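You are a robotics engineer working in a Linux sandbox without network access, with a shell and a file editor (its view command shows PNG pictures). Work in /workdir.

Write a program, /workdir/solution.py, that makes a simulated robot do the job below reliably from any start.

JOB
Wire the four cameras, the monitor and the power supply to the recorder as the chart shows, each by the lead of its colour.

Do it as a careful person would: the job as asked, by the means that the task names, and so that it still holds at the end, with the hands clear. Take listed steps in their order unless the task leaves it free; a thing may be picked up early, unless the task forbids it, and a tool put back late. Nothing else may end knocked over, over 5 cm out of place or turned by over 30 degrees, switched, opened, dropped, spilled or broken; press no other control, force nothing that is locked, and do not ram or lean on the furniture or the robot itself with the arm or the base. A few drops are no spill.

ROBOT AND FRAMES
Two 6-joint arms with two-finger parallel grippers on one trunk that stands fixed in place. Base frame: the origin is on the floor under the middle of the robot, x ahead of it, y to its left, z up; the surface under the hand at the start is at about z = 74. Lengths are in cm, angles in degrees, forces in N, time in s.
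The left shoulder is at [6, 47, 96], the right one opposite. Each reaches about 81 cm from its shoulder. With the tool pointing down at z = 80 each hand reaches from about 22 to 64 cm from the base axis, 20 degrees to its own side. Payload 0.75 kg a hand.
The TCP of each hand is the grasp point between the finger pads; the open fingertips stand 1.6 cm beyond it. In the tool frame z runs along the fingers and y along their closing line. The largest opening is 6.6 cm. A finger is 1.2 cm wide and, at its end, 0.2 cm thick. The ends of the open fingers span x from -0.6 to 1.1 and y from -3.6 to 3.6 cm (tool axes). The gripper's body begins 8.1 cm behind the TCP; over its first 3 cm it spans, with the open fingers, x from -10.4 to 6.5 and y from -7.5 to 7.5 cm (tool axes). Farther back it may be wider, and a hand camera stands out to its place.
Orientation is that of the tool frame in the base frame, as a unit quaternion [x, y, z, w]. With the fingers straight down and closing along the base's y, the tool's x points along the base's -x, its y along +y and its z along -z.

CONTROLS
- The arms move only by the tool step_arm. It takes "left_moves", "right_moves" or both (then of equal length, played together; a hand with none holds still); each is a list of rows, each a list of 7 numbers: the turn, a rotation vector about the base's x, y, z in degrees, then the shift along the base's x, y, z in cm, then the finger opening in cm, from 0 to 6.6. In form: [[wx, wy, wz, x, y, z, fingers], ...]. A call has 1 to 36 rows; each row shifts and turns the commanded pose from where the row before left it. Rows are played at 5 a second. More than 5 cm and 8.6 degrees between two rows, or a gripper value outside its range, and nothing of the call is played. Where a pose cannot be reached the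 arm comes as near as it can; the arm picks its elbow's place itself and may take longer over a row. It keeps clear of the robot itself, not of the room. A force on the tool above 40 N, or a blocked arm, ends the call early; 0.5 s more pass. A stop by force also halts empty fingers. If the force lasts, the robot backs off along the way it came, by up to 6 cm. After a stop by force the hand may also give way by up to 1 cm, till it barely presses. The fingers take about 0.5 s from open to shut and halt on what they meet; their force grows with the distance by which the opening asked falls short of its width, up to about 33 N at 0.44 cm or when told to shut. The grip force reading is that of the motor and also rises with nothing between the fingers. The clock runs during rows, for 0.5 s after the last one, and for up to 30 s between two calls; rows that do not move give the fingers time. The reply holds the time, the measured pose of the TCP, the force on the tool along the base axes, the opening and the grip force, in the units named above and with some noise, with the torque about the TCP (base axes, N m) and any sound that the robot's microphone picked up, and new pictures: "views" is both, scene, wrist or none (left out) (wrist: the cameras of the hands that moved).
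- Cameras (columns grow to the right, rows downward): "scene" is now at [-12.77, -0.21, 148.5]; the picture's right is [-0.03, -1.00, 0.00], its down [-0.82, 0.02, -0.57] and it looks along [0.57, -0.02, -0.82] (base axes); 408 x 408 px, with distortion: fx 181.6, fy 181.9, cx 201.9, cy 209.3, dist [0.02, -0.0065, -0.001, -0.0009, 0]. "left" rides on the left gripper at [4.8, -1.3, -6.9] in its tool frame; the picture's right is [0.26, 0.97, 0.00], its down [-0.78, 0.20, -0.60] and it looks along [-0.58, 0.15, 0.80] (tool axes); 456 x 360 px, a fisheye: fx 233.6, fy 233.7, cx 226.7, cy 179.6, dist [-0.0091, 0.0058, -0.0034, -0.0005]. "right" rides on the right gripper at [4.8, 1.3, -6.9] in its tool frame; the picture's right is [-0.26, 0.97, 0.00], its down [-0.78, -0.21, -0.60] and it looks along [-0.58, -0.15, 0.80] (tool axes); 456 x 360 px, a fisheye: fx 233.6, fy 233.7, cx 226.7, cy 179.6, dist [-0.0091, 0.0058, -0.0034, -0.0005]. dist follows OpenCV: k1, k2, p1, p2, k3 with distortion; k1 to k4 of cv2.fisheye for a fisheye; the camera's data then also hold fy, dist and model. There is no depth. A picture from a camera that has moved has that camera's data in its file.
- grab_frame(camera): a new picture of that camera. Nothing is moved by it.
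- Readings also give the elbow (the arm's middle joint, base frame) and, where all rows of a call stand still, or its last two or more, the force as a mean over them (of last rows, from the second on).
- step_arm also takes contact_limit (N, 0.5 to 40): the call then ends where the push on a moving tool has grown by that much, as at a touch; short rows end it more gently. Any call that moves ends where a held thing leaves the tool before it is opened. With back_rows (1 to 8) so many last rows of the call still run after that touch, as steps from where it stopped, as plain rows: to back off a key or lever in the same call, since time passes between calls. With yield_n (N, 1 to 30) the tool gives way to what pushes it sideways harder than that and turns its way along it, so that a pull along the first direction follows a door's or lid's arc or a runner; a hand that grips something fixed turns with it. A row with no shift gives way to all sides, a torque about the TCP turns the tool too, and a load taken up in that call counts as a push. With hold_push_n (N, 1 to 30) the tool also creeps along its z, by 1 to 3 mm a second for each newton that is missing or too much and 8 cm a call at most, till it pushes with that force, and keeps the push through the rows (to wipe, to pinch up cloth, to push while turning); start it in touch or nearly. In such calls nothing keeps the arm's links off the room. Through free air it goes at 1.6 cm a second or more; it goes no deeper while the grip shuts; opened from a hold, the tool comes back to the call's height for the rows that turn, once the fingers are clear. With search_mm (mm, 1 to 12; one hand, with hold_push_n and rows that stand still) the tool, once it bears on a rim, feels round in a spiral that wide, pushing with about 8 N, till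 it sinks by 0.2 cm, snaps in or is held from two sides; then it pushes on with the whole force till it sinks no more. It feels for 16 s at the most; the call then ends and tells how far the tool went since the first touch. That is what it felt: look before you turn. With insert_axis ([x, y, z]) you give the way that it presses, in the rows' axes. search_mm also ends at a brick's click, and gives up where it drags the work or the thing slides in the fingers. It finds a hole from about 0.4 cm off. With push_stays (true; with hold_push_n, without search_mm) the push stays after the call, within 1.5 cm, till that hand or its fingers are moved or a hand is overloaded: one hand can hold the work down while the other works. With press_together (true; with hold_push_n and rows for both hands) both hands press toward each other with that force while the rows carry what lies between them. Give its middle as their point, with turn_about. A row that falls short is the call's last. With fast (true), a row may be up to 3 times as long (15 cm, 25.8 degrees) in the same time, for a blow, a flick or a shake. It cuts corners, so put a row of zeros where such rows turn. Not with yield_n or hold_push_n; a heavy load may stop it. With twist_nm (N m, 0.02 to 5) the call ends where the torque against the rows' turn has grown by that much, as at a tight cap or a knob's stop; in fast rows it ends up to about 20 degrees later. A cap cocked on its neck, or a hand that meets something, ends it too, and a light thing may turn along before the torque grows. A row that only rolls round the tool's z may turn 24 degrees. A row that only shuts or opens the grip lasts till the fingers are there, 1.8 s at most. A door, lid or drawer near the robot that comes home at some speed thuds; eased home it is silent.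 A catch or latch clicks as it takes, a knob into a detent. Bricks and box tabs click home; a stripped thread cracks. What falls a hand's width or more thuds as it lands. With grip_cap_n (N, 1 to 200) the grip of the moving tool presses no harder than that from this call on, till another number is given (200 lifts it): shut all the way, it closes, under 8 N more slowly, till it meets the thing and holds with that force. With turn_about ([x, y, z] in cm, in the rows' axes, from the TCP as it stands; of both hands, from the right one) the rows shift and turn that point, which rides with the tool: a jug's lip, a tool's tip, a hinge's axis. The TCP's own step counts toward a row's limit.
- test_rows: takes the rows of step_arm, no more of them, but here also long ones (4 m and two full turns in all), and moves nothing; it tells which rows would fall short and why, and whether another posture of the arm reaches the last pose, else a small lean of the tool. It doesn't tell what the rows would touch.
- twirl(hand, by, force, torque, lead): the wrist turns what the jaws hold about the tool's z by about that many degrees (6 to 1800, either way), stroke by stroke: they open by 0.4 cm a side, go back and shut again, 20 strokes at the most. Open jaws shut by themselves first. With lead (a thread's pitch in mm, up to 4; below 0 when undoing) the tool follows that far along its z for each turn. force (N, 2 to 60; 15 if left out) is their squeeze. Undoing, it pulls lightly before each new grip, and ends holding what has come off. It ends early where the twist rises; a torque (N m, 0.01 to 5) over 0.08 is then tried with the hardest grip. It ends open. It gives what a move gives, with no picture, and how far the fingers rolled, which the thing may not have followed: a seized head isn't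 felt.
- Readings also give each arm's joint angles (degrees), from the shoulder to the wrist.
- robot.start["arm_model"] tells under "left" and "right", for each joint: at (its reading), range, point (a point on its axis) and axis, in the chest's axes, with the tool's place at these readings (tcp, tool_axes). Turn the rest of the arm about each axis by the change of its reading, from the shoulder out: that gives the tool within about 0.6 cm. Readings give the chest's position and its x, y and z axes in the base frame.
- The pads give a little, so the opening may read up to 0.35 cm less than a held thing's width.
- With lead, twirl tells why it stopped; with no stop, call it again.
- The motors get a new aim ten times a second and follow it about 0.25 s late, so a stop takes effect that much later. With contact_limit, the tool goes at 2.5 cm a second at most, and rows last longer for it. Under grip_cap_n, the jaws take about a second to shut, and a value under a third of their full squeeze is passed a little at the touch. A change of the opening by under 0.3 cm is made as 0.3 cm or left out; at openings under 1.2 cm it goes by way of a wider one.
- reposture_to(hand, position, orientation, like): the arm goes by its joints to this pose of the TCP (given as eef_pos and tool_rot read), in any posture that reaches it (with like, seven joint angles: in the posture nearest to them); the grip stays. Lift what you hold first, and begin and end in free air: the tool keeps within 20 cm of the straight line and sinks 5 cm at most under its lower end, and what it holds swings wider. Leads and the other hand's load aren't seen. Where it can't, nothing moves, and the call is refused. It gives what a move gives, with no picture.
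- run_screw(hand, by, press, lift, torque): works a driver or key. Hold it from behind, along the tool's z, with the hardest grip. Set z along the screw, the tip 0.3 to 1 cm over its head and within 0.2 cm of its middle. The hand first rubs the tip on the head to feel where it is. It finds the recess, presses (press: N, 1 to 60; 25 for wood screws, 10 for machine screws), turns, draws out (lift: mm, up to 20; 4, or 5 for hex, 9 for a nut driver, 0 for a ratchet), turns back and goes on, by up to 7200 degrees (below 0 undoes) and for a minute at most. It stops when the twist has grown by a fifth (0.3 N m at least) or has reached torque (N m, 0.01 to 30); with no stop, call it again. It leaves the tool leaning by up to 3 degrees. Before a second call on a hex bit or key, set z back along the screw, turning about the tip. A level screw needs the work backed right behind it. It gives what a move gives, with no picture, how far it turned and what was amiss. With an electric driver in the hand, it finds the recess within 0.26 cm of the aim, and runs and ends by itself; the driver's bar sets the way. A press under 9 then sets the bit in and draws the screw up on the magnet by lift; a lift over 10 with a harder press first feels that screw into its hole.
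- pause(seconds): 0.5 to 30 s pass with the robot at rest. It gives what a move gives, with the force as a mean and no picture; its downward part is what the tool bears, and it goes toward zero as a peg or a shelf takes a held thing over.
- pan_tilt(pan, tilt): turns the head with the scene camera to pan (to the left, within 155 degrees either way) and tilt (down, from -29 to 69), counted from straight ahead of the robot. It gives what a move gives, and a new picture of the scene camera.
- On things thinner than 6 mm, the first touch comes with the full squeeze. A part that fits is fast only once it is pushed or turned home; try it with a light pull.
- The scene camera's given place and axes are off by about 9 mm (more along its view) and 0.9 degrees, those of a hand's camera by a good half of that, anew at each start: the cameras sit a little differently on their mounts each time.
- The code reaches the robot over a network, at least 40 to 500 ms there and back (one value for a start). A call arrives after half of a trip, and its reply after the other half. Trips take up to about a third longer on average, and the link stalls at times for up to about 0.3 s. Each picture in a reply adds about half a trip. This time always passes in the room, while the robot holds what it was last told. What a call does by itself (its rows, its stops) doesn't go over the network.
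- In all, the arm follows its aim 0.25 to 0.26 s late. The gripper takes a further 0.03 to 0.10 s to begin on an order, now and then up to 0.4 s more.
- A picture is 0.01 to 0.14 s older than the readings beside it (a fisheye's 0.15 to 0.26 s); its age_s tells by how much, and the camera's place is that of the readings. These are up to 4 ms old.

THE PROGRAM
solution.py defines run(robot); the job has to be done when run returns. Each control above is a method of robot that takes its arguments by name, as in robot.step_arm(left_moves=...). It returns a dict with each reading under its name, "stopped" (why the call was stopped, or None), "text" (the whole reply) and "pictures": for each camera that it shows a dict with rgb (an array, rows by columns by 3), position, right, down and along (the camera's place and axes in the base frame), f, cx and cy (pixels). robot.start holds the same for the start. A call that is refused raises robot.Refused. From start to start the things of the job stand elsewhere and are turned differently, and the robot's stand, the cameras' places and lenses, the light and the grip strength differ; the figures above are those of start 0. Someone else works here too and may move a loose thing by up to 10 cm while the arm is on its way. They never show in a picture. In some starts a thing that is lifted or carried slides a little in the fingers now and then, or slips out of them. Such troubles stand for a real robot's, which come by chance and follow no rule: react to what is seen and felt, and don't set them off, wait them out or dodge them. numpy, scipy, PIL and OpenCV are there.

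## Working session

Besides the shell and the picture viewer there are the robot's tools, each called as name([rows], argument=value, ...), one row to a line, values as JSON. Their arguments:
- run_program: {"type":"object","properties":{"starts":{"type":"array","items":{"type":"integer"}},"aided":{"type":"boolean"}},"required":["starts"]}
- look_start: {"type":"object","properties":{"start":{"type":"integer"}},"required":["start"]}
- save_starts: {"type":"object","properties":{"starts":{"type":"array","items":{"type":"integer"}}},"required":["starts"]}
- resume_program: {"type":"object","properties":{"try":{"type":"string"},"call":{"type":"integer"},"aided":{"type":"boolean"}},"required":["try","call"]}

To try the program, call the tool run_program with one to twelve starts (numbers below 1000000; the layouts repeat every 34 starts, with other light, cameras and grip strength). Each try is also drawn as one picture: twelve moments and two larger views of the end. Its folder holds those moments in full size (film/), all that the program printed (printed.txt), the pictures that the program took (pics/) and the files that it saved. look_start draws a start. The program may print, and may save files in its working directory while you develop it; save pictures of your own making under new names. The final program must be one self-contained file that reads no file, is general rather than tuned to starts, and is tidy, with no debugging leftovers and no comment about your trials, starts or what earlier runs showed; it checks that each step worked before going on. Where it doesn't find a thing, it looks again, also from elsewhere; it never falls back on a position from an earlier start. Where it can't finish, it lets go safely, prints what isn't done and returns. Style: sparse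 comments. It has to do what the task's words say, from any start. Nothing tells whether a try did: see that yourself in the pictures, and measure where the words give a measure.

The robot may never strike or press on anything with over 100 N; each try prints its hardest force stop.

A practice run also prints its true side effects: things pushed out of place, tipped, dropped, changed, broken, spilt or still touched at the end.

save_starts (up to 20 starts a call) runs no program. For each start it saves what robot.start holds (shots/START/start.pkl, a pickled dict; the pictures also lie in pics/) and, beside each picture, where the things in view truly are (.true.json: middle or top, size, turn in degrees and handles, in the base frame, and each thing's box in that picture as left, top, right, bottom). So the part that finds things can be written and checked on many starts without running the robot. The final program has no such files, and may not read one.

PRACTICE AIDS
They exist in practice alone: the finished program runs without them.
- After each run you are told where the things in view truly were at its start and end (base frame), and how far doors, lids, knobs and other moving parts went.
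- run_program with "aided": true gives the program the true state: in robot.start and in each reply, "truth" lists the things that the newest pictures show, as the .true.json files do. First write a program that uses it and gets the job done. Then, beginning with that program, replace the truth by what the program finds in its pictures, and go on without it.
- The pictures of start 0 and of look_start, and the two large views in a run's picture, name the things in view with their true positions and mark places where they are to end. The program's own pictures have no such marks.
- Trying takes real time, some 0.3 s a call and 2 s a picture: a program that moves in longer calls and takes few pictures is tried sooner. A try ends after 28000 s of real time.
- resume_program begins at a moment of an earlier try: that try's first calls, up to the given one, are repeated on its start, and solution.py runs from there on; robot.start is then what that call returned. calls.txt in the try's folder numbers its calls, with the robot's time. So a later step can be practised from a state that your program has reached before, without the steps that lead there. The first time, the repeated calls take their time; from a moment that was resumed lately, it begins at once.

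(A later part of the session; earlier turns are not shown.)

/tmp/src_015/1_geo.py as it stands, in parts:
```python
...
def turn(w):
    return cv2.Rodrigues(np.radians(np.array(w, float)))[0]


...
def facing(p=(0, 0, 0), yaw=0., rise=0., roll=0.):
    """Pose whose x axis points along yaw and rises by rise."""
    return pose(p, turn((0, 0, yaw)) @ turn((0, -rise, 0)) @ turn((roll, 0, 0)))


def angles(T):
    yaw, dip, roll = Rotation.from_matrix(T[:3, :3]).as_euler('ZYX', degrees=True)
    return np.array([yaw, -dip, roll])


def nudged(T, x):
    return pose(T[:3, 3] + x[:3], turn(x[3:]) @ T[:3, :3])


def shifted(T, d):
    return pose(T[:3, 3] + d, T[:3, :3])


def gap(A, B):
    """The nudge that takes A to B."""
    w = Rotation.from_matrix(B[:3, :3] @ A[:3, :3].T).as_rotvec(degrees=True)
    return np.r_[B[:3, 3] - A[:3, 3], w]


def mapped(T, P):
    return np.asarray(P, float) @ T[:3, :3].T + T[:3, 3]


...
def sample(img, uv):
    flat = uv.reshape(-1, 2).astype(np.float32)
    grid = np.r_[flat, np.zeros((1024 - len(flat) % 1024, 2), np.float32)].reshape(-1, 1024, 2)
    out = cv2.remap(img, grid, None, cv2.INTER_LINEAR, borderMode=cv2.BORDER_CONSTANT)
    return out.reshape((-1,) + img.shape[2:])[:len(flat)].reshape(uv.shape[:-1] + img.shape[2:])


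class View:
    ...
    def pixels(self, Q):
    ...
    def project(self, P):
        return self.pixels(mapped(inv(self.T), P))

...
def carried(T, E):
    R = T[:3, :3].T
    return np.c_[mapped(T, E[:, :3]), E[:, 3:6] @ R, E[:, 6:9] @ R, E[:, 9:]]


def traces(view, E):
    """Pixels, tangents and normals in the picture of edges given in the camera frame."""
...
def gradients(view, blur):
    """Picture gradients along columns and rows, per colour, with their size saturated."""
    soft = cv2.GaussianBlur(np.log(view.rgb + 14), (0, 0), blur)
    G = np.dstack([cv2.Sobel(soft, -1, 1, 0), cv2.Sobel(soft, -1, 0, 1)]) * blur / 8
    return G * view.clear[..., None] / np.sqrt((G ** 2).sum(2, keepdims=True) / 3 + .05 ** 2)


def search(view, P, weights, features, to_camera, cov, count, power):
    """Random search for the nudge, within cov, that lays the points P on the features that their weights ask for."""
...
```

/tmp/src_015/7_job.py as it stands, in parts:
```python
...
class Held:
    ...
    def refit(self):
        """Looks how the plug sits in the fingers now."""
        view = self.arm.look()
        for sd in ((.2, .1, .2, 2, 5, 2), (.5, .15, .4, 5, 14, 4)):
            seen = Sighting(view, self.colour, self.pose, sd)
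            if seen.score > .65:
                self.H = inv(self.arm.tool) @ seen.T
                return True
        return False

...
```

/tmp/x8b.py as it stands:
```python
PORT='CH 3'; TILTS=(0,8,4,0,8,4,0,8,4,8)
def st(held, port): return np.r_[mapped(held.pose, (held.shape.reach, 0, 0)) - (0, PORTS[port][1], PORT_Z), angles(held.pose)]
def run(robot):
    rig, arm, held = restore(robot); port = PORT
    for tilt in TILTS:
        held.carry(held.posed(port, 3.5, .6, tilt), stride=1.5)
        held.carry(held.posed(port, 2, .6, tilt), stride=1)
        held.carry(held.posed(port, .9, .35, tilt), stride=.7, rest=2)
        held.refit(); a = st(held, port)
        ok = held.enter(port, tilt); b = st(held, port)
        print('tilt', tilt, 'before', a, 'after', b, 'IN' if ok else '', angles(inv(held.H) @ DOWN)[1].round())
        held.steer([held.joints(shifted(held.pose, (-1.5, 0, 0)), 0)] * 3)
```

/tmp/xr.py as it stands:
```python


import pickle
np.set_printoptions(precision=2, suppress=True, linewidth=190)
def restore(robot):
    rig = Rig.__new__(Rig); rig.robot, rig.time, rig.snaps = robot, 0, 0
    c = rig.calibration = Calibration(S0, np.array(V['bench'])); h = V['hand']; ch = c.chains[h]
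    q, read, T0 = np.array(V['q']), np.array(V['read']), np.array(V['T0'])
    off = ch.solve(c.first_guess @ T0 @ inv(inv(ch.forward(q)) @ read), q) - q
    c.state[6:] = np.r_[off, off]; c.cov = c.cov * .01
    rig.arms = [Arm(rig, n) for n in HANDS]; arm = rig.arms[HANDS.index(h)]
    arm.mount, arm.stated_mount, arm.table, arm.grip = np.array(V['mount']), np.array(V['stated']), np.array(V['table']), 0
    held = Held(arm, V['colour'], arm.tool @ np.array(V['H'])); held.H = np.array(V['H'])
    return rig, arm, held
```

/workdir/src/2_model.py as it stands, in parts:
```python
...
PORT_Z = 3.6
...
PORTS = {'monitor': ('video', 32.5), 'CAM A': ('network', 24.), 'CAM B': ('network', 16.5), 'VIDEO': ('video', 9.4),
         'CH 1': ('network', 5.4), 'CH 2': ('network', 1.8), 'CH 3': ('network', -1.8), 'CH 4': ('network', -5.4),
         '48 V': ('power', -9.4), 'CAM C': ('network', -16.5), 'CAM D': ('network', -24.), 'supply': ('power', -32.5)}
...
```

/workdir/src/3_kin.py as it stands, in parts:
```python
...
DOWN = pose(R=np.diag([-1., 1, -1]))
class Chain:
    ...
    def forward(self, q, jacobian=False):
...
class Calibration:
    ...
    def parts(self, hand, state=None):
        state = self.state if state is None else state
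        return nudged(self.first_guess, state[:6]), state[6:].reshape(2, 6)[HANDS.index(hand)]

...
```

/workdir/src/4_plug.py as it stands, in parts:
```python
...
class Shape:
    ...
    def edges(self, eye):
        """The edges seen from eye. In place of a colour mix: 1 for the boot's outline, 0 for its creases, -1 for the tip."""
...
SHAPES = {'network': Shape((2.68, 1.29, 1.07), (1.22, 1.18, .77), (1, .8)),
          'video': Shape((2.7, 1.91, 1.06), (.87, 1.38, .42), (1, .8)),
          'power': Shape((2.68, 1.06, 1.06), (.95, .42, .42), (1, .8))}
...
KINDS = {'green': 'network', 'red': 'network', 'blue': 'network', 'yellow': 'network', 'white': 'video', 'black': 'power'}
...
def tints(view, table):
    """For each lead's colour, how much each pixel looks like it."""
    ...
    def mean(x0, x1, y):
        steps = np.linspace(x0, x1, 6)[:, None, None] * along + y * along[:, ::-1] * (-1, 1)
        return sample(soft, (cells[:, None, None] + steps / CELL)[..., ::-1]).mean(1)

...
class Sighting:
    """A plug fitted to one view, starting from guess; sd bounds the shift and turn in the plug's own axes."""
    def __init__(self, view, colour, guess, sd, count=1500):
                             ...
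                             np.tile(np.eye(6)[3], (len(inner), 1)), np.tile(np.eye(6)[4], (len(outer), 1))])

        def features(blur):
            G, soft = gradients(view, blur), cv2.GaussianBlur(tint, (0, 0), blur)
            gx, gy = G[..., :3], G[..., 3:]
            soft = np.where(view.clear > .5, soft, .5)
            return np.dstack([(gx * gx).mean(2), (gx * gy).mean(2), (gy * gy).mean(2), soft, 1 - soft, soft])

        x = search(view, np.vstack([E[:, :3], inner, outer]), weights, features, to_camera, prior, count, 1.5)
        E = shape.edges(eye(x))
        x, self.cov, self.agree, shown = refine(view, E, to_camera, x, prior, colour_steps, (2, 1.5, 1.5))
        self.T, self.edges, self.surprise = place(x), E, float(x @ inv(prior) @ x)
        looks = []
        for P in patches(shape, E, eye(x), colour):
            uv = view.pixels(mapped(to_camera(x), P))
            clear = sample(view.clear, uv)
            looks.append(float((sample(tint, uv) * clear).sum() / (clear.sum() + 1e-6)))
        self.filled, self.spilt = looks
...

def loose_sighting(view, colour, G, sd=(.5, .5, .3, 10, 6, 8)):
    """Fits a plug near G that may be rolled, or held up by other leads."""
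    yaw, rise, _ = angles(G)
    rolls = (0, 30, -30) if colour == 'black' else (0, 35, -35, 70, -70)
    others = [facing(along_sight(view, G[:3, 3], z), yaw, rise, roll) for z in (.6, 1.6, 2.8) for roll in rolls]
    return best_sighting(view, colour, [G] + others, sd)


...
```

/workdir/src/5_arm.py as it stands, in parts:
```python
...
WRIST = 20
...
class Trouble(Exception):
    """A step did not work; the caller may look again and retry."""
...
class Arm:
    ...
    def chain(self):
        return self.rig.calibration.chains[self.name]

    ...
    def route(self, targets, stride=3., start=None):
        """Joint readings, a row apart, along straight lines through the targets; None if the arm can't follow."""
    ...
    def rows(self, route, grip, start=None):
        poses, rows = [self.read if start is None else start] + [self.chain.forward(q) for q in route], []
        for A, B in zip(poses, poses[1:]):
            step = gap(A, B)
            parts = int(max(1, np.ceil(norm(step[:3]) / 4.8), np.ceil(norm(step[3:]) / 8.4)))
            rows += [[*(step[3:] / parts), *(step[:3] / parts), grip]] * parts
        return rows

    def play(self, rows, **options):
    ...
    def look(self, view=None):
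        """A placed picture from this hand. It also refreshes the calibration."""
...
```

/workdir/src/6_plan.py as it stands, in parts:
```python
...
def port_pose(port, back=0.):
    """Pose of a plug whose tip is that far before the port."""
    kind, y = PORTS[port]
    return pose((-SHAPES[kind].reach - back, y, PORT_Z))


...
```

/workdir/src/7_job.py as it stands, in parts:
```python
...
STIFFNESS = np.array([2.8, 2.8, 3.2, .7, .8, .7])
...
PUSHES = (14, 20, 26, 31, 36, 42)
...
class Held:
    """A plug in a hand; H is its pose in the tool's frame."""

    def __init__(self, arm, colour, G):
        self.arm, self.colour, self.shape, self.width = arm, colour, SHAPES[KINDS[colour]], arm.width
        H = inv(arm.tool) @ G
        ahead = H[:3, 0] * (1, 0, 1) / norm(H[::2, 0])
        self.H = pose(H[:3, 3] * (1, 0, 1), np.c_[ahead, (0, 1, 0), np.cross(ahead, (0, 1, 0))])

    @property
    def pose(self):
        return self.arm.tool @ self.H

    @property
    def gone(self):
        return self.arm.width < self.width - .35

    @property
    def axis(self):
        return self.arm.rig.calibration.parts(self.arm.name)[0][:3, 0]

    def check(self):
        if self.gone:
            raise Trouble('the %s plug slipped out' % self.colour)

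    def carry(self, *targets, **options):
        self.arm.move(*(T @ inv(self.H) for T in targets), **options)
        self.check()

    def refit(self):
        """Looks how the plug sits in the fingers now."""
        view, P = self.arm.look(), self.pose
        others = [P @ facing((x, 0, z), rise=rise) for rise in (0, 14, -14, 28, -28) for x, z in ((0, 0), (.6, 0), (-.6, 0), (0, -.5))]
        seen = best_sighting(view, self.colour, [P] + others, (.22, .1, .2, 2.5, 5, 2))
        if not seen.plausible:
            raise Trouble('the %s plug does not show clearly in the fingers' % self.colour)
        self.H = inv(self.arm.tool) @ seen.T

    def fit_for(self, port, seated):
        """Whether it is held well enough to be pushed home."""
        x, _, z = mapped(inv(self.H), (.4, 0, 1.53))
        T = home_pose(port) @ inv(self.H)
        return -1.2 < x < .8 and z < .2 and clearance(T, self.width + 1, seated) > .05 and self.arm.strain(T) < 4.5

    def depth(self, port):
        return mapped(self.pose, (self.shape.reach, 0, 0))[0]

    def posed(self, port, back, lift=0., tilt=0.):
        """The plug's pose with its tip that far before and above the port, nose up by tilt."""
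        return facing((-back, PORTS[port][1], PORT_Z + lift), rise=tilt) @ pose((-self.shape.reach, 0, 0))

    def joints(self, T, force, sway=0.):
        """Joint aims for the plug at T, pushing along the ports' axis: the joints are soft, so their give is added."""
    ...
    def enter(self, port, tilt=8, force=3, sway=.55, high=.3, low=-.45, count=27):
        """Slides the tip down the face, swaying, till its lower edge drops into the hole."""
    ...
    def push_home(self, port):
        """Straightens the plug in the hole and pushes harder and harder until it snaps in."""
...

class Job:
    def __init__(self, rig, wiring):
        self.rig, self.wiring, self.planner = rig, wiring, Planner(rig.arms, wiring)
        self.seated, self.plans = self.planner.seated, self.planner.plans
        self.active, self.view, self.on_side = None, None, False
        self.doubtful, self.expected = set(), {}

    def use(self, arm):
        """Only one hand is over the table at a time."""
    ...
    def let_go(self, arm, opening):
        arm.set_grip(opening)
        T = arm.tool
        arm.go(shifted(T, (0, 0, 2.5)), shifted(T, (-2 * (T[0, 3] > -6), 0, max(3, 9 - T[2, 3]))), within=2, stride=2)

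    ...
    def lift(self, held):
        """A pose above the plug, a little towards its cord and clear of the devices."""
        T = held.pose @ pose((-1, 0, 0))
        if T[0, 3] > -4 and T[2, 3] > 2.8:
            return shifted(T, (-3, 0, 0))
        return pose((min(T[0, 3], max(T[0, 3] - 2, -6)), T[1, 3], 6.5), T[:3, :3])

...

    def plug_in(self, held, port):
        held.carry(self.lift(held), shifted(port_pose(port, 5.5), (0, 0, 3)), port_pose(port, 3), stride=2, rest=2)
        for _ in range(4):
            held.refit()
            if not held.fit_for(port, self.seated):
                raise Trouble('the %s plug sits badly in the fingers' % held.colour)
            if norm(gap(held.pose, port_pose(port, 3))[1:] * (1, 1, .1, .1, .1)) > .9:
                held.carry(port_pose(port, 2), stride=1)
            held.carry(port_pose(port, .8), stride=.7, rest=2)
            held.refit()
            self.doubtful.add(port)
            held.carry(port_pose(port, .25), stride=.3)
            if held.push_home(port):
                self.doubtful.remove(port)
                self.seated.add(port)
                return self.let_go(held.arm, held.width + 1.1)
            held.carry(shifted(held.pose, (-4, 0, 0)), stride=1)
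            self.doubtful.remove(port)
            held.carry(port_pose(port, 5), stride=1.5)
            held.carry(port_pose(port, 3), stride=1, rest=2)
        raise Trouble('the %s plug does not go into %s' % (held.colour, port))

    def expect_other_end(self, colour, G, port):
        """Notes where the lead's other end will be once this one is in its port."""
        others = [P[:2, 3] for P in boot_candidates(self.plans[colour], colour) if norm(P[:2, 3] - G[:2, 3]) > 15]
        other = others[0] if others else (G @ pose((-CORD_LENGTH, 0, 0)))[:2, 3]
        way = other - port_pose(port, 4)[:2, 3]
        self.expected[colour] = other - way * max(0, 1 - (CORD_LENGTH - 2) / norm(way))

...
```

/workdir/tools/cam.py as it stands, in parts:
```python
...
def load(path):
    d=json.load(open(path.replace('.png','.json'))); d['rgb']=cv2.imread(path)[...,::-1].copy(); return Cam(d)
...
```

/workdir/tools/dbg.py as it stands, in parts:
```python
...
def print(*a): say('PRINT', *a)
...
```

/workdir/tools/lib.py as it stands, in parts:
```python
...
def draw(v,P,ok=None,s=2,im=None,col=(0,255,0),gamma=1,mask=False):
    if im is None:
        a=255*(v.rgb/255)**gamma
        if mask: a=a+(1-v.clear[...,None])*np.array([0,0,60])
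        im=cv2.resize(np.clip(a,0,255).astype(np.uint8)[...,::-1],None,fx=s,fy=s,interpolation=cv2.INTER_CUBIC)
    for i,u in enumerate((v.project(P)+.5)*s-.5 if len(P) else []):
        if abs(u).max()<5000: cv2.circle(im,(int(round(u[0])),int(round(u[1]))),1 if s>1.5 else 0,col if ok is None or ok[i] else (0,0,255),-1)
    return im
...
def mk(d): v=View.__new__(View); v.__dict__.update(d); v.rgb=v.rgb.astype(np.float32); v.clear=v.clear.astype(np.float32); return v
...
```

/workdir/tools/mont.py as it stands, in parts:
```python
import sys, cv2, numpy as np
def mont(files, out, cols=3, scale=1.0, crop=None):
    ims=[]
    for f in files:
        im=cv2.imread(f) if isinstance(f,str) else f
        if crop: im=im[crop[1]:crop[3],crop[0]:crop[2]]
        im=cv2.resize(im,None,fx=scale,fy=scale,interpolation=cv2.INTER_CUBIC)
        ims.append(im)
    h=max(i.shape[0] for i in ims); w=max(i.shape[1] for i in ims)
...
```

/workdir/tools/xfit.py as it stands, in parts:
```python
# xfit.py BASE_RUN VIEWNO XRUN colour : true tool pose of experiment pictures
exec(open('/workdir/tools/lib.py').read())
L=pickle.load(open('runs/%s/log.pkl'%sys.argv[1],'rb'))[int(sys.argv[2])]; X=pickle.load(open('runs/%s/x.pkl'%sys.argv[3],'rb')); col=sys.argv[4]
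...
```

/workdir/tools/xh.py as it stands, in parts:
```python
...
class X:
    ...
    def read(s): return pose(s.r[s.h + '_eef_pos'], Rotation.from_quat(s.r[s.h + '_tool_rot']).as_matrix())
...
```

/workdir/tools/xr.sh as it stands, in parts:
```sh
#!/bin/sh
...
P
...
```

View /workdir/v/a.png

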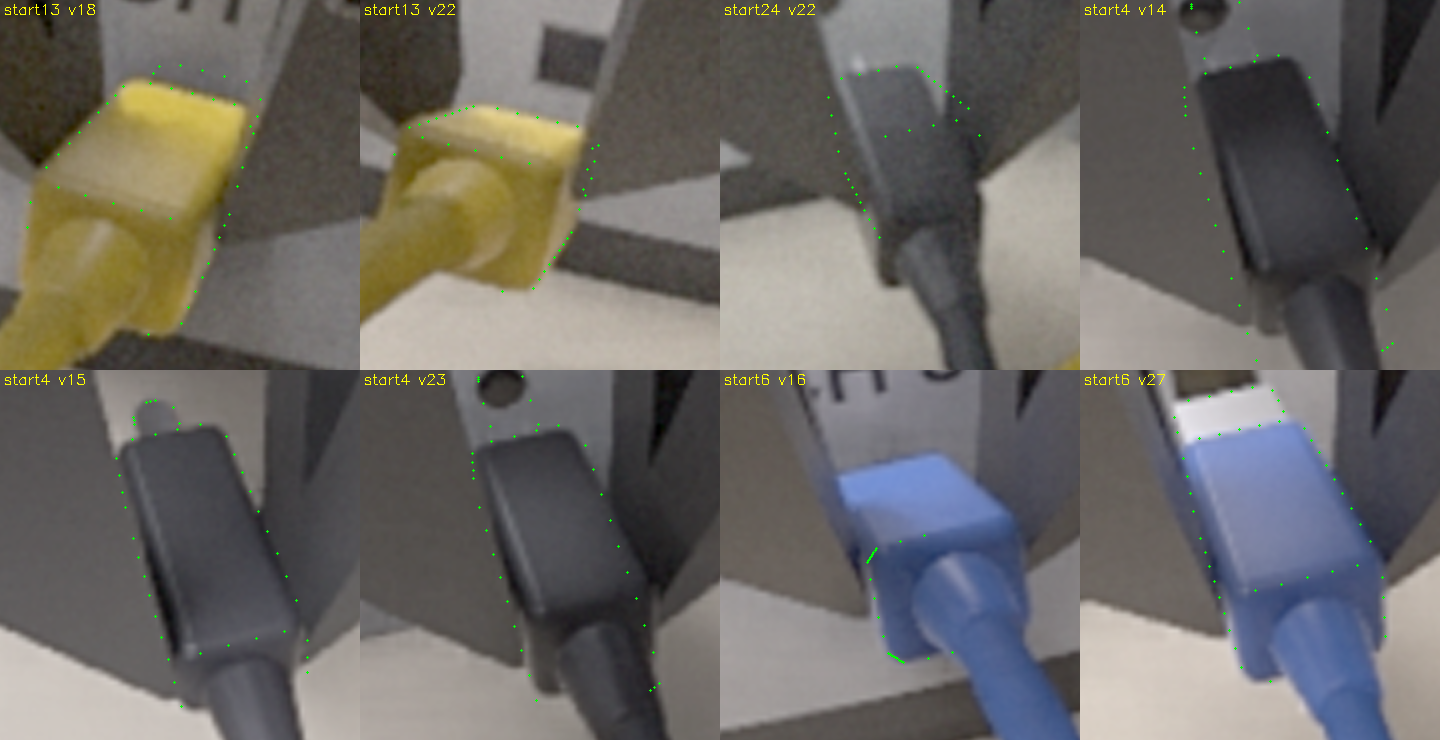

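```bash
cd /workdir && python3 - <<'E'
p='/workdir/src/4_plug.py'; s=open(p).read()
s=s.replace('''def loose_sighting(''','''def gripped_sighting(view, colour, P):
    """Fits a plug between the fingers, where it can only have slid and pivoted from P. Also gives how well its outline shows."""
    shape, G = SHAPES[KINDS[colour]], gradients(view, 1)
    slips = np.array([(x, 0, z) for x in np.arange(-1.2, 1.21, .08) for z in np.arange(-.72, .73, .08)])
    found = []
    for rise in range(-36, 37, 3):
        T = P @ facing(rise=rise)
        to_camera = inv(view.T) @ T
        E = shape.edges(inv(to_camera)[:3, 3])
        E = E[E[:, 9] >= 0]
        uv, _, n = traces(view, carried(to_camera, E))
        weights = np.minimum(norm(view.pixels(mapped(to_camera, E[:, :3] + .2 * E[:, 3:6])) - uv, axis=1) / 4, 1) * (1 + abs(E[:, 4]))
        U = view.project(mapped(T, E[:, :3]) + (slips @ P[:3, :3].T)[:, None])
        steps = [sample(G[..., :3].copy(), U + k * n) * n[:, :1] + sample(G[..., 3:].copy(), U + k * n) * n[:, 1:] for k in (-.8, .8)]
        strength = np.minimum(np.max([(step ** 2).mean(2) for step in steps], 0), .6)
        shows = ((strength - .2) * (sample(view.clear, U) > .9)) @ weights
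        score = shows - .6 * np.log1p((slips ** 2).sum(1) / .2 ** 2 + (rise / 4) ** 2)
        k = score.argmax()
        found.append((score[k], shows[k], shifted(T, P[:3, :3] @ slips[k])))
    _, shows, T = max(found, key=lambda f: f[0])
    return Sighting(view, colour, T, (.1, .07, .1, 2, 2.5, 1.5), 0), shows


def loose_sighting(''')
s=s.replace("        x = search(view, np.vstack([E[:, :3], inner, outer]), weights, features, to_camera, prior, count, 1.5)\n","        if count:\n            x = search(view, np.vstack([E[:, :3], inner, outer]), weights, features, to_camera, prior, count, 1.5)\n")
open(p,'w').write(s)
E
cat > /tmp/g.py <<'E'
exec(open('tools/lib.py').read())
H=pickle.load(open('/tmp/held.pkl','rb')); ims=[]; errs=[]
for r in H:
    v=mk(r[3]); v.tints=tints(v,r[3]['table']); t0=time.time()
    s,sh=gripped_sighting(v,r[2],r[4]); dt=time.time()-t0
    alt=[gripped_sighting(v,r[2],s.T@facing((x,0,z),rise=a))[0] for x,z,a in ((.5,0,15),(-.4,-.3,-18))]
    tip=lambda T: mapped(T,(SHAPES[KINDS[r[2]]].reach,0,0))
    print(r[0][4:],r[1],r[2],'rise %.0f true'%angles(s.T)[1],r[6],'shows %.1f m %.2f f %.2f'%(sh,s.match,s.filled),(tip(s.T)-tip(r[4]))[::2],'alt',[round(float(norm(tip(a.T)-tip(s.T))),2) for a in alt])
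    if r[2]=='black' or r[1] in(16,18,22):
        T=s.T; x,y=v.project(mapped(T,(0,0,0))).astype(int)
        im=draw(v,mapped(T,s.edges[:,:3]),s.agree,s=2.5,gamma=.55); x,y=int(x*2.5),int(y*2.5); im=im[y-110:y+120,x-93:x+93][::-1,::-1].copy()
        cv2.putText(im,'%s v%d'%(r[0][4:],r[1]),(3,14),0,.5,(0,255,255)); ims.append(im)
mont(ims,'v/a.png',8); print(dt)
E
python3 /tmp/g.py
```

```text
start13 9 yellow rise -3 true None shows 10.6 m 0.96 f 1.00 [ 0.01 -0.08] alt [0.04, 0.02]
start13 10 yellow rise 0 true None shows 9.0 m 0.71 f 1.00 [ 0.03 -0.01] alt [0.28, 0.02]
start13 11 yellow rise 2 true None shows 11.0 m 0.92 f 1.00 [-0.07  0.08] alt [0.28, 0.04]
start13 12 yellow rise -1 true None shows 7.9 m 0.80 f 1.00 [ 0.02 -0.01] alt [0.27, 0.19]
start13 16 yellow rise -0 true 0 shows 11.1 m 1.00 f 0.88 [0.02 0.05] alt [0.07, 0.09]
start13 17 yellow rise 1 true 1 shows 10.8 m 0.95 f 0.89 [ 0.07 -0.  ] alt [0.4, 0.14]
start13 18 yellow rise -0 true -2 shows 10.9 m 0.62 f 1.00 [-0.08 -0.33] alt [0.23, 0.21]
start13 19 yellow rise 2 true -1 shows 10.7 m 0.65 f 1.00 [ 0.07 -0.04] alt [0.1, 0.08]
start13 20 yellow rise -1 true -1 shows 10.1 m 0.96 f 1.00 [ 0.21 -0.24] alt [0.7, 0.23]
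start13 21 yellow rise 1 true 1 shows 9.9 m 0.88 f 1.00 [ 0.02 -0.  ] alt [0.77, 0.62]
start13 22 yellow rise -11 true -15 shows 9.3 m 0.64 f 1.00 [-0.14 -0.81] alt [0.61, 0.17]
start13 26 yellow rise 11 true 12 shows 10.9 m 0.83 f 1.00 [0.   0.36] alt [0.31, 0.03]
start13 27 yellow rise 1 true 3 shows 10.8 m 0.92 f 0.88 [ 0.07 -0.03] alt [0.21, 0.05]
start24 9 black rise -2 true 3 shows 6.8 m 0.67 f 0.99 [0.03 0.06] alt [0.77, 0.55]
start24 10 black rise -0 true 4 shows 7.1 m 0.65 f 1.00 [ 0.01 -0.01] alt [0.72, 0.33]
start24 14 black rise 2 true 3 shows 6.9 m 0.76 f 0.82 [-0.    0.01] alt [0.41, 0.24]
start24 15 black rise 18 true 20 shows 6.8 m 0.94 f 0.76 [-0.25  1.15] alt [0.29, 0.16]
start24 16 black rise 24 true 20 shows 6.9 m 0.74 f 0.82 [-0.14  1.22] alt [0.98, 0.23]
start24 17 black rise 19 true 20 shows 7.0 m 0.88 f 0.72 [-0.2   1.14] alt [0.28, 0.22]
start24 18 black rise 38 true 22 shows 7.9 m 0.57 f 0.78 [0.67 1.82] alt [0.69, 0.39]
start24 22 black rise 13 true 9 shows 8.7 m 0.67 f 0.92 [0.54 0.04] alt [0.31, 0.04]
start3 9 yellow rise -2 true None shows 10.2 m 0.95 f 1.00 [ 0.13 -0.12] alt [0.19, 0.04]
start3 10 yellow rise 8 true None shows 9.0 m 0.65 f 0.99 [-0.01  0.24] alt [0.18, 0.13]
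start4 9 black rise -2 true 3 shows 6.7 m 0.88 f 1.00 [0.06 0.  ] alt [0.27, 0.2]
start4 10 black rise 1 true 4 shows 6.8 m 0.94 f 1.00 [ 0.11 -0.06] alt [0.3, 0.05]
start4 11 black rise 1 true 5 shows 7.0 m 0.83 f 1.00 [ 0.38 -0.17] alt [0.31, 0.29]
start4 12 black rise 2 true 2 shows 6.6 m 0.84 f 0.97 [ 0.15 -0.02] alt [0.39, 0.18]
start4 13 black rise -1 true 4 shows 6.9 m 0.94 f 1.00 [ 0.13 -0.08] alt [0.44, 0.29]
start4 14 black rise -1 true 5 shows 6.2 m 0.82 f 1.00 [ 0.02 -0.03] alt [0.21, 0.24]
start4 15 black rise -27 true -19 shows 6.7 m 0.87 f 0.89 [-0.01 -1.  ] alt [0.27, 0.26]
start4 16 black rise -2 true 6 shows 6.9 m 0.83 f 0.97 [ 0.12 -0.16] alt [0.54, 0.18]
start4 20 black rise 4 true 1 shows 7.7 m 0.72 f 0.97 [-0.13  0.14] alt [0.05, 0.03]
start4 21 black rise 0 true 3 shows 7.1 m 0.88 f 1.00 [ 0.04 -0.01] alt [0.21, 0.26]
start4 22 black rise -0 true 4 shows 7.0 m 0.69 f 1.00 [ 0.06 -0.06] alt [0.26, 0.39]
start4 23 black rise 0 true 3 shows 6.8 m 0.71 f 1.00 [-0. -0.] alt [0.29, 0.09]
start4 24 black rise -25 true -29 shows 7.6 m 0.60 f 0.97 [-0.16 -0.71] alt [0.51, 0.12]
start4 25 black rise 3 true 3 shows 7.1 m 0.53 f 1.00 [0.05 0.01] alt [0.35, 0.2]
start6 9 blue rise -2 true 1 shows 9.7 m 1.00 f 1.00 [0.08 0.05] alt [0.7, 0.1]
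start6 10 blue rise -0 true 2 shows 9.6 m 1.00 f 1.00 [ 0.07 -0.02] alt [1.27, 1.15]
start6 14 blue rise 1 true 3 shows 9.4 m 0.85 f 1.00 [-0.07 -0.02] alt [0.84, 0.07]
start6 15 blue rise 1 true 2 shows 9.7 m 0.75 f 1.00 [-0.12  0.07] alt [0.64, 0.28]
start6 16 blue rise -4 true -2 shows 9.2 m 0.68 f 1.00 [-0.37 -0.31] alt [0.94, 0.15]
start6 20 blue rise -4 true -1 shows 9.7 m 0.91 f 1.00 [ 0.08 -0.17] alt [0.73, 0.56]
start6 21 blue rise 0 true 3 shows 10.1 m 0.79 f 1.00 [-0.04  0.03] alt [0.65, 0.13]
start6 25 blue rise -1 true 0 shows 10.6 m 1.00 f 1.00 [-0.01 -0.02] alt [0.35, 0.21]
start6 26 blue rise -0 true 1 shows 10.7 m 1.00 f 1.00 [ 0.06 -0.03] alt [0.09, 0.21]
start6 27 blue rise -2 true -1 shows 10.3 m 1.00 f 1.00 [ 0.22 -0.11] alt [0.18, 0.08]
start6 28 blue rise 0 true 2 shows 10.2 m 0.96 f 1.00 [0.01 0.  ] alt [0.23, 0.18]
0.29030489921569824
```

View /workdir/v/a.png

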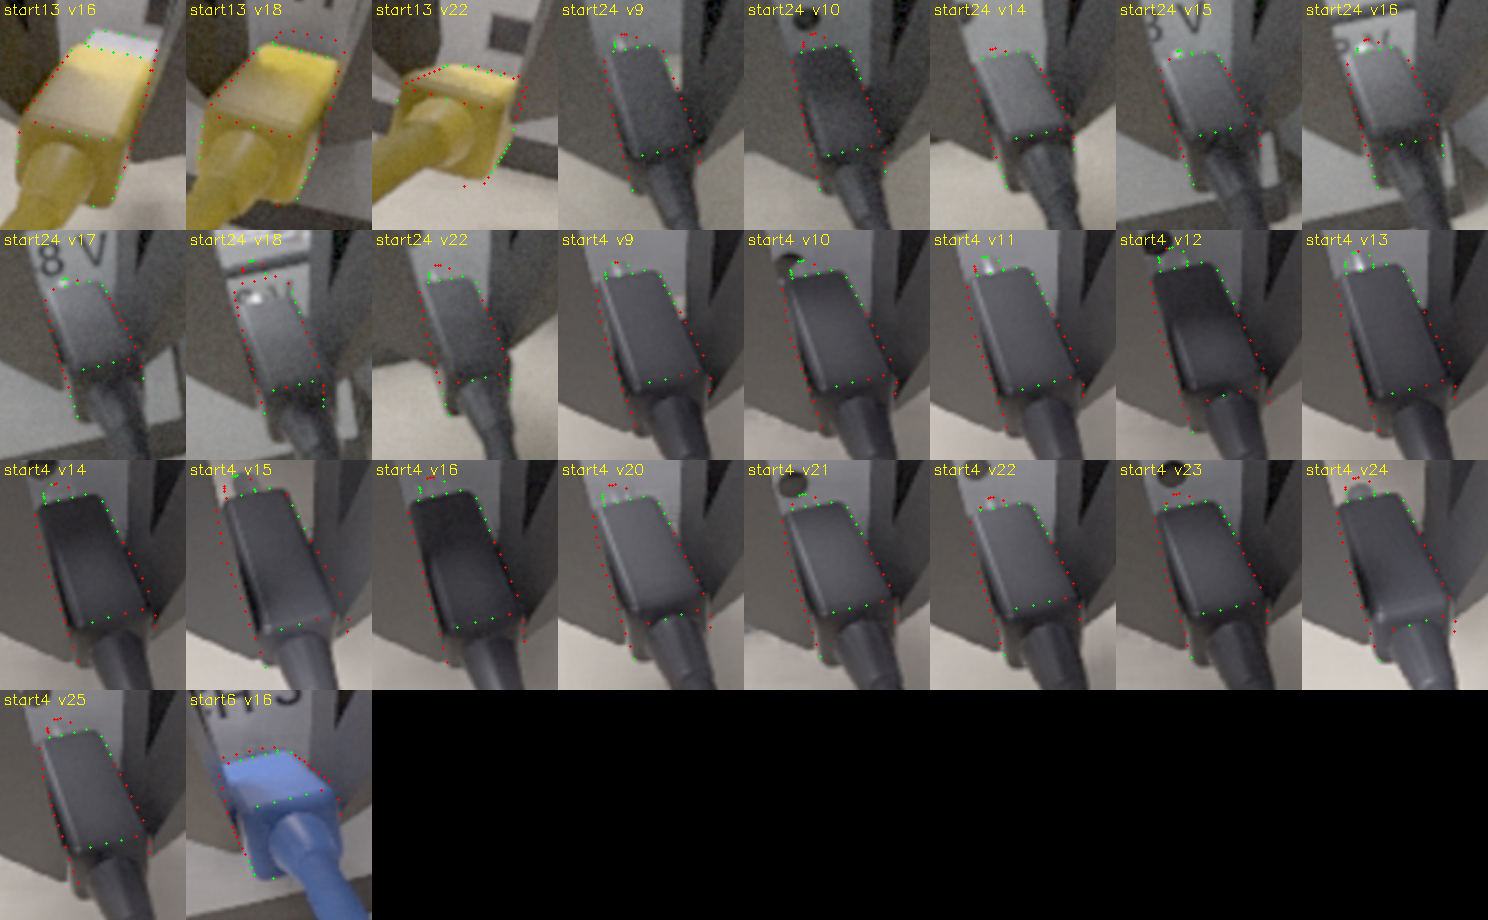

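```bash
cd /workdir && python3 - <<'E'
p='/workdir/src/4_plug.py'; s=open(p).read()
s=s.replace("    return Sighting(view, colour, T, (.1, .07, .1, 2, 2.5, 1.5), 0), shows","    return Sighting(view, colour, T, (.2, .07, .2, 2, 5, 1.5), 0 if colour == 'black' else 1000), shows")
open(p,'w').write(s)
p='/workdir/src/7_job.py'; s=open(p).read()
a=s.index("        view, P = self.arm.look(), self.pose"); b=s.index("            raise Trouble('the %s plug does not show clearly")
s=s[:a]+'''        view = self.arm.look()
        seen, shows = gripped_sighting(view, self.colour, self.pose)
        if shows < 4 or seen.filled < .3:
'''+s[b:]
open(p,'w').write(s)
E
python3 /tmp/g.py | awk '{print $1,$2,$5,$7,$9,$11, $(NF-1), $NF}' | paste - - | column -t | cut -c1-150
cat > /tmp/x8.py <<'E'
def st(held, port): return np.r_[mapped(held.pose, (held.shape.reach, 0, 0)) - (0, PORTS[port][1], PORT_Z), angles(held.pose)]
_steer = Held.steer
def run(robot):
    rig, arm, held = restore(robot); port = PORT
    for k, tilt in enumerate(TILTS):
        held.carry(held.posed(port, 3.5, 1, tilt), stride=1.5)
        held.carry(held.posed(port, 1, .6, tilt), stride=1, rest=2)
        held.refit(); a = st(held, port)
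        ok = held.enter(port, tilt, **KW); b = st(held, port)
        print('tilt', tilt, 'before', a[:3], 'after', b.round(2), 'IN' if ok else '', angles(inv(held.H) @ DOWN)[1].round())
        if ok and k >= len(TILTS) - 3: break
        held.steer([held.joints(shifted(held.pose, (-1.5, 0, 0)), 0)] * 3)
    def steer(s, route): _steer(s, route); print('  push', st(s, port), s.arm.force, rig.snaps)
    Held.steer = steer
    if ok: held.push_home(port)
E
sed -i 's/^PUSHES = .*/PUSHES = (6, 14, 19, 24, 29, 34, 39, 44)/' src/7_job.py
sed "1i PORT='supply'; TILTS=(0,8,4,0,8,4,0,4,0,4); KW=dict(high=.45,low=-.55)" /tmp/x8.py > /tmp/x8b.py; tools/xr.sh 019_start4 9 /tmp/x8b.py
```

```text
# call 26bash: column: command not found
```

resume_program(try="019_start4", call=26)

```text
start 4: the program ran to its end; ended at 166 s after 50 calls; force stops 2, the hardest at 41 N; side effects: kit lead black b is still touched; picture: runs/026_start4/film.png
truly, at the start (base frame, cm): green network lead middle [25.6, -9.2, 74.3]; green network plug middle [25.8, 13.1, 74.6], turned 0.0 degrees; green network plug middle [25.5, -31.4, 74.6], turned -179.0 degrees; white video lead middle [31.0, 2.6, 74.6]; white video plug middle [30.4, 24.5, 74.6], turned 7.0 degrees; white video plug middle [29.9, -19.3, 74.7], turned 180.0 degrees; red network lead middle [30.6, -4.5, 74.5]; red network plug middle [33.4, 17.5, 74.8], turned 86.0 degrees; red network plug middle [26.6, -26.4, 74.7], turned 78.0 degrees; blue network lead middle [36.0, -15.9, 74.3]; blue network plug middle [35.5, 6.3, 74.6], turned 1.0 degrees; blue network plug middle [36.6, -38.2, 74.6], turned -179.0 degrees; black power lead middle [45.6, -13.6, 74.3]; black power plug middle [45.2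, 8.4, 74.6], turned 1.0 degrees; black power plug middle [46.1, -35.7, 74.6], turned -179.0 degrees; yellow network lead middle [40.1, 0.2, 74.3]
truly, at the end (base frame, cm): green network lead middle [25.6, -9.2, 74.3]; green network plug middle [25.8, 13.1, 74.6], turned 0.0 degrees; green network plug middle [25.5, -31.4, 74.6], turned -179.0 degrees; white video lead middle [31.0, 2.6, 74.6]; white video plug middle [30.4, 24.5, 74.6], turned 7.0 degrees; white video plug middle [29.9, -19.3, 74.7], turned 180.0 degrees; red network lead middle [30.6, -4.5, 74.5]; red network plug middle [33.4, 17.5, 74.8], turned 86.0 degrees; red network plug middle [26.6, -26.4, 74.7], turned 78.0 degrees; blue network lead middle [35.5, -15.9, 74.3]; blue network plug middle [35.5, 6.3, 74.6], turned 1.0 degrees; blue network plug middle [36.4, -38.0, 74.6], turned -169.0 degrees; black power lead middle [38.0, -24.3, 74.5]; black power plug middle [42.3, -3.8, 74.7], turned -24.0 degrees; black power plug middle [46.5, -39.2, 76.5], turned -90.0 degrees; yellow network lead middle [40.1, 0.2, 74.3]
tilt 0 before [-1.03  0.02  1.46] after [ 0.3   0.05 -0.34 -0.2  -0.01  0.14] IN 13.0
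tilt 8 before [-1.16  0.22  1.72] after [ 0.3  -0.02 -0.37 -0.53  7.93 -0.07] IN 2.0
tilt 4 before [-1.29  0.12  1.89] after [ 0.27  0.   -0.06  0.07  4.   -0.09] IN -8.0
tilt 0 before [-0.83  0.09  1.67] after [ 0.26 -0.   -0.21  0.51  0.15  0.1 ] IN -10.0
tilt 8 before [-0.99  0.12  1.35] after [ 0.26 -0.03 -0.08  0.57  7.99 -0.23] IN -15.0
tilt 4 before [-0.92  0.32  1.55] after [ 0.22 -0.   -0.13  0.63  4.04  0.15] IN -12.0
tilt 0 before [-1.29  0.1   1.49] after [ 0.12  0.03 -0.03  1.76 -0.54 -0.17] IN -13.0
tilt 4 before [-1.51  0.25  2.09] after [-0.35 -0.05  0.31 -0.97  2.75 -0.47]  -12.0
tilt 0 before [-1.1   0.33  1.32] after [-0.44  0.06  0.28 -1.92 -1.92  0.12]  -9.0
tilt 4 before [-0.76  0.06  1.36] after [-0.12 -0.15  0.01 -1.4   3.4  -0.66]  -8.0
```

```bash
cd /workdir && python3 - <<'E'
p='/workdir/src/7_job.py'; s=open(p).read()
a=s.index("    def depth(self, port):"); b=s.index("class Job:")
s=s[:a]+'''    def posed(self, tip):
        """The plug's pose in line with the ports, with its tip at that point."""
        return pose(np.array(tip) - (self.shape.reach, 0, 0))

    def joints(self, tip, force=0., sway=0.):
        """Joint aims for the tip at a point, pushing along the ports' axis: the joints are soft, so their give is added."""
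        arm, calibration = self.arm, self.arm.rig.calibration
        wrist = pose((0, 0, -WRIST), turn((np.degrees(sway / WRIST), 0, 0))) @ pose((0, 0, WRIST))
        q = calibration.joints(arm.name, nudged(self.posed(tip) @ inv(self.H) @ wrist, -arm.bias), arm.q)
        if q is None:
            raise Trouble('the %s hand cannot reach' % arm.name)
        push = force * calibration.parts(arm.name)[0][:3, 0]
        tool, J = arm.chain.forward(q, True)
        lever = tool[:3, :3] @ self.H[:3, 3] / 100
        return q + (J[:3].T @ push * 1.8 / np.pi + J[3:].T @ np.cross(lever, push)) / STIFFNESS

    def steer(self, route):
        """Plays joint aims from the last aim on, which in contact is not where the arm stands."""
        stopped = self.arm.play(self.arm.rows(route, 0, self.aim))['stopped']
        self.aim = self.arm.read if stopped else self.arm.chain.forward(route[-1])
        self.check()

    def enter(self, port):
        """Rests the tip on the face above the port and slides it down, swaying, till it drops into the hole."""
        self.aim, spot = self.arm.read, np.array([0, PORTS[port][1], PORT_Z + .6])
        self.steer([self.joints(spot - (back, 0, 0), force) for back, force in ((.6, 0), (.3, 0), (0, 1), (0, 3), (0, 3))])
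        face, spot = min(self.tip[0], .1), spot + (spot - self.tip) * (0, 1, 1) + (.1, 0, -.2)
        for _ in range(5):
            if self.tip[0] > face + .2:
                break
            self.steer([self.joints(spot - (0, 0, .022 * i), 3, .6 * np.sin(i * np.pi / 3)) for i in range(1, 10)])
            spot = spot - (0, 0, .2)
        return self.tip[0] > face + .2

    def push_home(self):
        """Pushes harder and harder, keeping the plug straight, until it snaps in. Gives whether it did."""
        rig, trim, start = self.arm.rig, 0, self.tip
        snaps = rig.snaps
        for force in PUSHES:
            self.steer([self.joints(self.tip, force * share) + trim for share in (.8, 1, 1, 1)])
            trim = trim + .6 * (self.joints(self.tip) - self.arm.q)
            if rig.snaps > snaps or norm((self.tip - start)[1:]) > .5 or self.tip[0] > self.shape.tip[0] + .3:
                break
        return rig.snaps > snaps


'''+s[b:]
a=s.index("    @property\n    def axis(self):"); b=s.index("    def check(self):")
s=s[:a]+'''    @property
    def tip(self):
        return mapped(self.pose, (self.shape.reach, 0, 0))

'''+s[b:]
s=s.replace("PUSHES = (6, 14, 19, 24, 29, 34, 39, 44)","PUSHES = (8, 15, 20, 25, 30, 35, 40, 45)")
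open(p,'w').write(s)
E
cat > /tmp/x8.py <<'E'
def st(held, port): return np.r_[held.tip - (0, PORTS[port][1], PORT_Z), angles(held.pose)]
_steer = Held.steer
def run(robot):
    rig, arm, held = restore(robot); port = PORT; way = []
    def steer(s, route): _steer(s, route); way.append('%.2f %.2f %.2f' % tuple(st(s, port)[:3]))
    Held.steer = steer
    for k in range(N):
        held.carry(shifted(port_pose(port, 3.5), (0, 0, 1)), stride=1.5)
        held.carry(shifted(port_pose(port, 1.2), (0, 0, .6)), stride=1, rest=2)
        held.refit(); way.clear()
        ok = held.enter(port)
        print(' | '.join(way), 'IN' if ok else '', angles(inv(held.H) @ DOWN)[1].round())
        if ok and k >= N - 2: break
        held.steer([held.joints(held.tip - (1.5, 0, 0))] * 3)
    def steer(s, route): _steer(s, route); print('  push', st(s, port), s.arm.force, rig.snaps)
    Held.steer = steer
    if ok: held.push_home()
E
sed "1i PORT='supply'; N=7" /tmp/x8.py > /tmp/x8b.py; tools/xr.sh 019_start4 9 /tmp/x8b.py
```

```text
# call 26
```

resume_program(try="019_start4", call=26)

```text
start 4: the program ran to its end; ended at 116 s after 43 calls; force stops 1, the hardest at 40 N; side effects: kit lead black b is still touched; picture: runs/027_start4/film.png
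truly, at the start (base frame, cm): green network lead middle [25.6, -9.2, 74.3]; green network plug middle [25.8, 13.1, 74.6], turned 0.0 degrees; green network plug middle [25.5, -31.4, 74.6], turned -179.0 degrees; white video lead middle [31.0, 2.6, 74.6]; white video plug middle [30.4, 24.5, 74.6], turned 7.0 degrees; white video plug middle [29.9, -19.3, 74.7], turned 180.0 degrees; red network lead middle [30.6, -4.5, 74.5]; red network plug middle [33.4, 17.5, 74.8], turned 86.0 degrees; red network plug middle [26.6, -26.4, 74.7], turned 78.0 degrees; blue network lead middle [36.0, -15.9, 74.3]; blue network plug middle [35.5, 6.3, 74.6], turned 1.0 degrees; blue network plug middle [36.6, -38.2, 74.6], turned -179.0 degrees; black power lead middle [45.6, -13.6, 74.3]; black power plug middle [45.2, 8.4, 74.6], turned 1.0 degrees; black power plug middle [46.1, -35.7, 74.6], turned -179.0 degrees; yellow network lead middle [40.1, 0.2, 74.3]
truly, at the end (base frame, cm): green network lead middle [25.6, -9.2, 74.3]; green network plug middle [25.8, 13.1, 74.6], turned 0.0 degrees; green network plug middle [25.5, -31.4, 74.6], turned -179.0 degrees; white video lead middle [31.0, 2.6, 74.6]; white video plug middle [30.4, 24.5, 74.6], turned 7.0 degrees; white video plug middle [29.9, -19.3, 74.7], turned 180.0 degrees; red network lead middle [30.6, -4.5, 74.5]; red network plug middle [33.4, 17.5, 74.8], turned 86.0 degrees; red network plug middle [26.6, -26.4, 74.7], turned 78.0 degrees; blue network lead middle [36.0, -15.9, 74.3]; blue network plug middle [35.5, 6.3, 74.6], turned 1.0 degrees; blue network plug middle [36.6, -38.2, 74.6], turned -179.0 degrees; black power lead middle [38.8, -24.1, 75.2]; black power plug middle [42.4, -3.5, 74.7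], turned -24.0 degrees; black power plug middle [48.4, -38.9, 77.7], turned -94.0 degrees; yellow network lead middle [40.1, 0.2, 74.3]
-0.17 0.15 0.52 | -0.03 0.08 0.14 | 0.11 0.11 0.00 IN 13.0
-0.15 0.08 0.55 | -0.03 0.07 0.20 | 0.11 0.05 0.07 IN 13.0
-0.08 0.16 0.55 | 0.01 0.13 0.14 | 0.12 0.09 0.05 IN 13.0
-0.17 0.09 0.56 | -0.03 0.10 0.16 | 0.05 0.08 0.11 IN 13.0
-0.12 0.00 0.39 | -0.01 0.05 0.14 | 0.12 0.03 0.06 IN 13.0
-0.18 0.08 0.70 | 0.07 0.07 0.08 IN 13.0
  push [ 0.22  0.09  0.01 -0.14  0.27  0.56] [-20.1  -3.5   3.2] 0
  push [ 0.43  0.13 -0.01  0.12  0.71  0.55] [-35.   -6.    6.7] 0
  push [ 0.63  0.06  0.03 -0.06  0.52  0.2 ] [2.9 0.1 3. ] 1
```

```bash
cd /workdir
python3 - <<'E'
p='/workdir/src/7_job.py'; s=open(p).read()
def rep(a,b,cnt=1):
    global s
    assert s.count(a)>=1,a
    s=s.replace(a,b)
rep("        self.arm, self.colour, self.shape, self.width = arm, colour, SHAPES[KINDS[colour]], arm.width\n","        self.arm, self.colour, self.shape, self.width = arm, colour, SHAPES[KINDS[colour]], arm.width\n        self.aim = arm.read\n")
rep("""**options)
        self.check()

    def refit""","""**options)
        self.aim = self.arm.read
        self.check()

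    def refit""")
rep('''        """Looks how the plug sits in the fingers now."""
        view = self.arm.look()
        seen, shows = gripped_sighting(view, self.colour, self.pose)
''','''        """Looks how the plug sits in the fingers now. Gives how far its tip is from where it was taken to be."""
        view, tip = self.arm.look(), self.tip
        seen, shows = gripped_sighting(view, self.colour, self.pose)
''')
rep("        self.H = inv(self.arm.tool) @ seen.T\n","        self.H = inv(self.arm.tool) @ seen.T\n        return norm(self.tip - tip)\n")
rep("return -1.2 < x < .8 and z < .2 and","return -1.2 < x < .8 and z < .05 and")
rep("        self.aim, spot = self.arm.read, np.array([0, PORTS[port][1], PORT_Z + .6])\n","        spot = np.array([0, PORTS[port][1], PORT_Z + .6])\n")
rep("((.6, 0), (.3, 0), (0, 1), (0, 3), (0, 3))","((1, 0), (.6, 0), (.3, 0), (0, 1), (0, 3), (0, 3), (0, 3))")
a=s.index("    def plug_in(self, held, port):"); b=s.index("    def expect_other_end")
s=s[:a]+'''    def offer(self, held, port):
        """Brings the tip into the port's hole."""
        before = shifted(port_pose(port, 1.8), (0, 0, 1))
        held.carry(self.lift(held), shifted(port_pose(port, 5.5), (0, 0, 3)), before, stride=2, rest=2)
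        for _ in range(5):
            slip = held.refit()
            if not held.fit_for(port, self.seated):
                raise Trouble('the %s plug sits badly in the fingers' % held.colour)
            if slip < .5 and norm(gap(held.pose, before) * (1, 1, .5, .1, .1, .1)) < 1.3:
                if held.enter(port):
                    return
                held.steer([held.joints(held.tip - (back, 0, 0)) for back in (1, 2, 2.5)])
            held.carry(shifted(port_pose(port, 4), (0, 0, 2)), before, stride=1.5, rest=2)
        raise Trouble('the %s plug does not go into %s' % (held.colour, port))

    def plug_in(self, held, port, stuck):
        if stuck:
            held.refit()
        else:
            self.offer(held, port)
        self.doubtful.add(port)
        if held.push_home():
            self.doubtful.remove(port)
            self.seated.add(port)
        elif stuck or norm((held.tip - port_pose(port)[:3, 3])[1:]) > .6:
            held.steer([held.joints(held.tip - (back, 0, 0), -12) for back in (0, 1, 1, 1)])
            self.offer(held, port)
            return self.plug_in(held, port, False)
        self.let_go(held.arm, held.width + 1.1)

'''+s[b:]
open(p,'w').write(s)
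E
grep -n "def advance" -A32 src/7_job.py | head -5
```

```text
310:    def advance(self, colour, port, misses):
311-        """Takes one plug to the port, or at least to a better place."""
312-        G = None
313-        if port in self.doubtful:
314-            G = self.inspect(colour, port)
```

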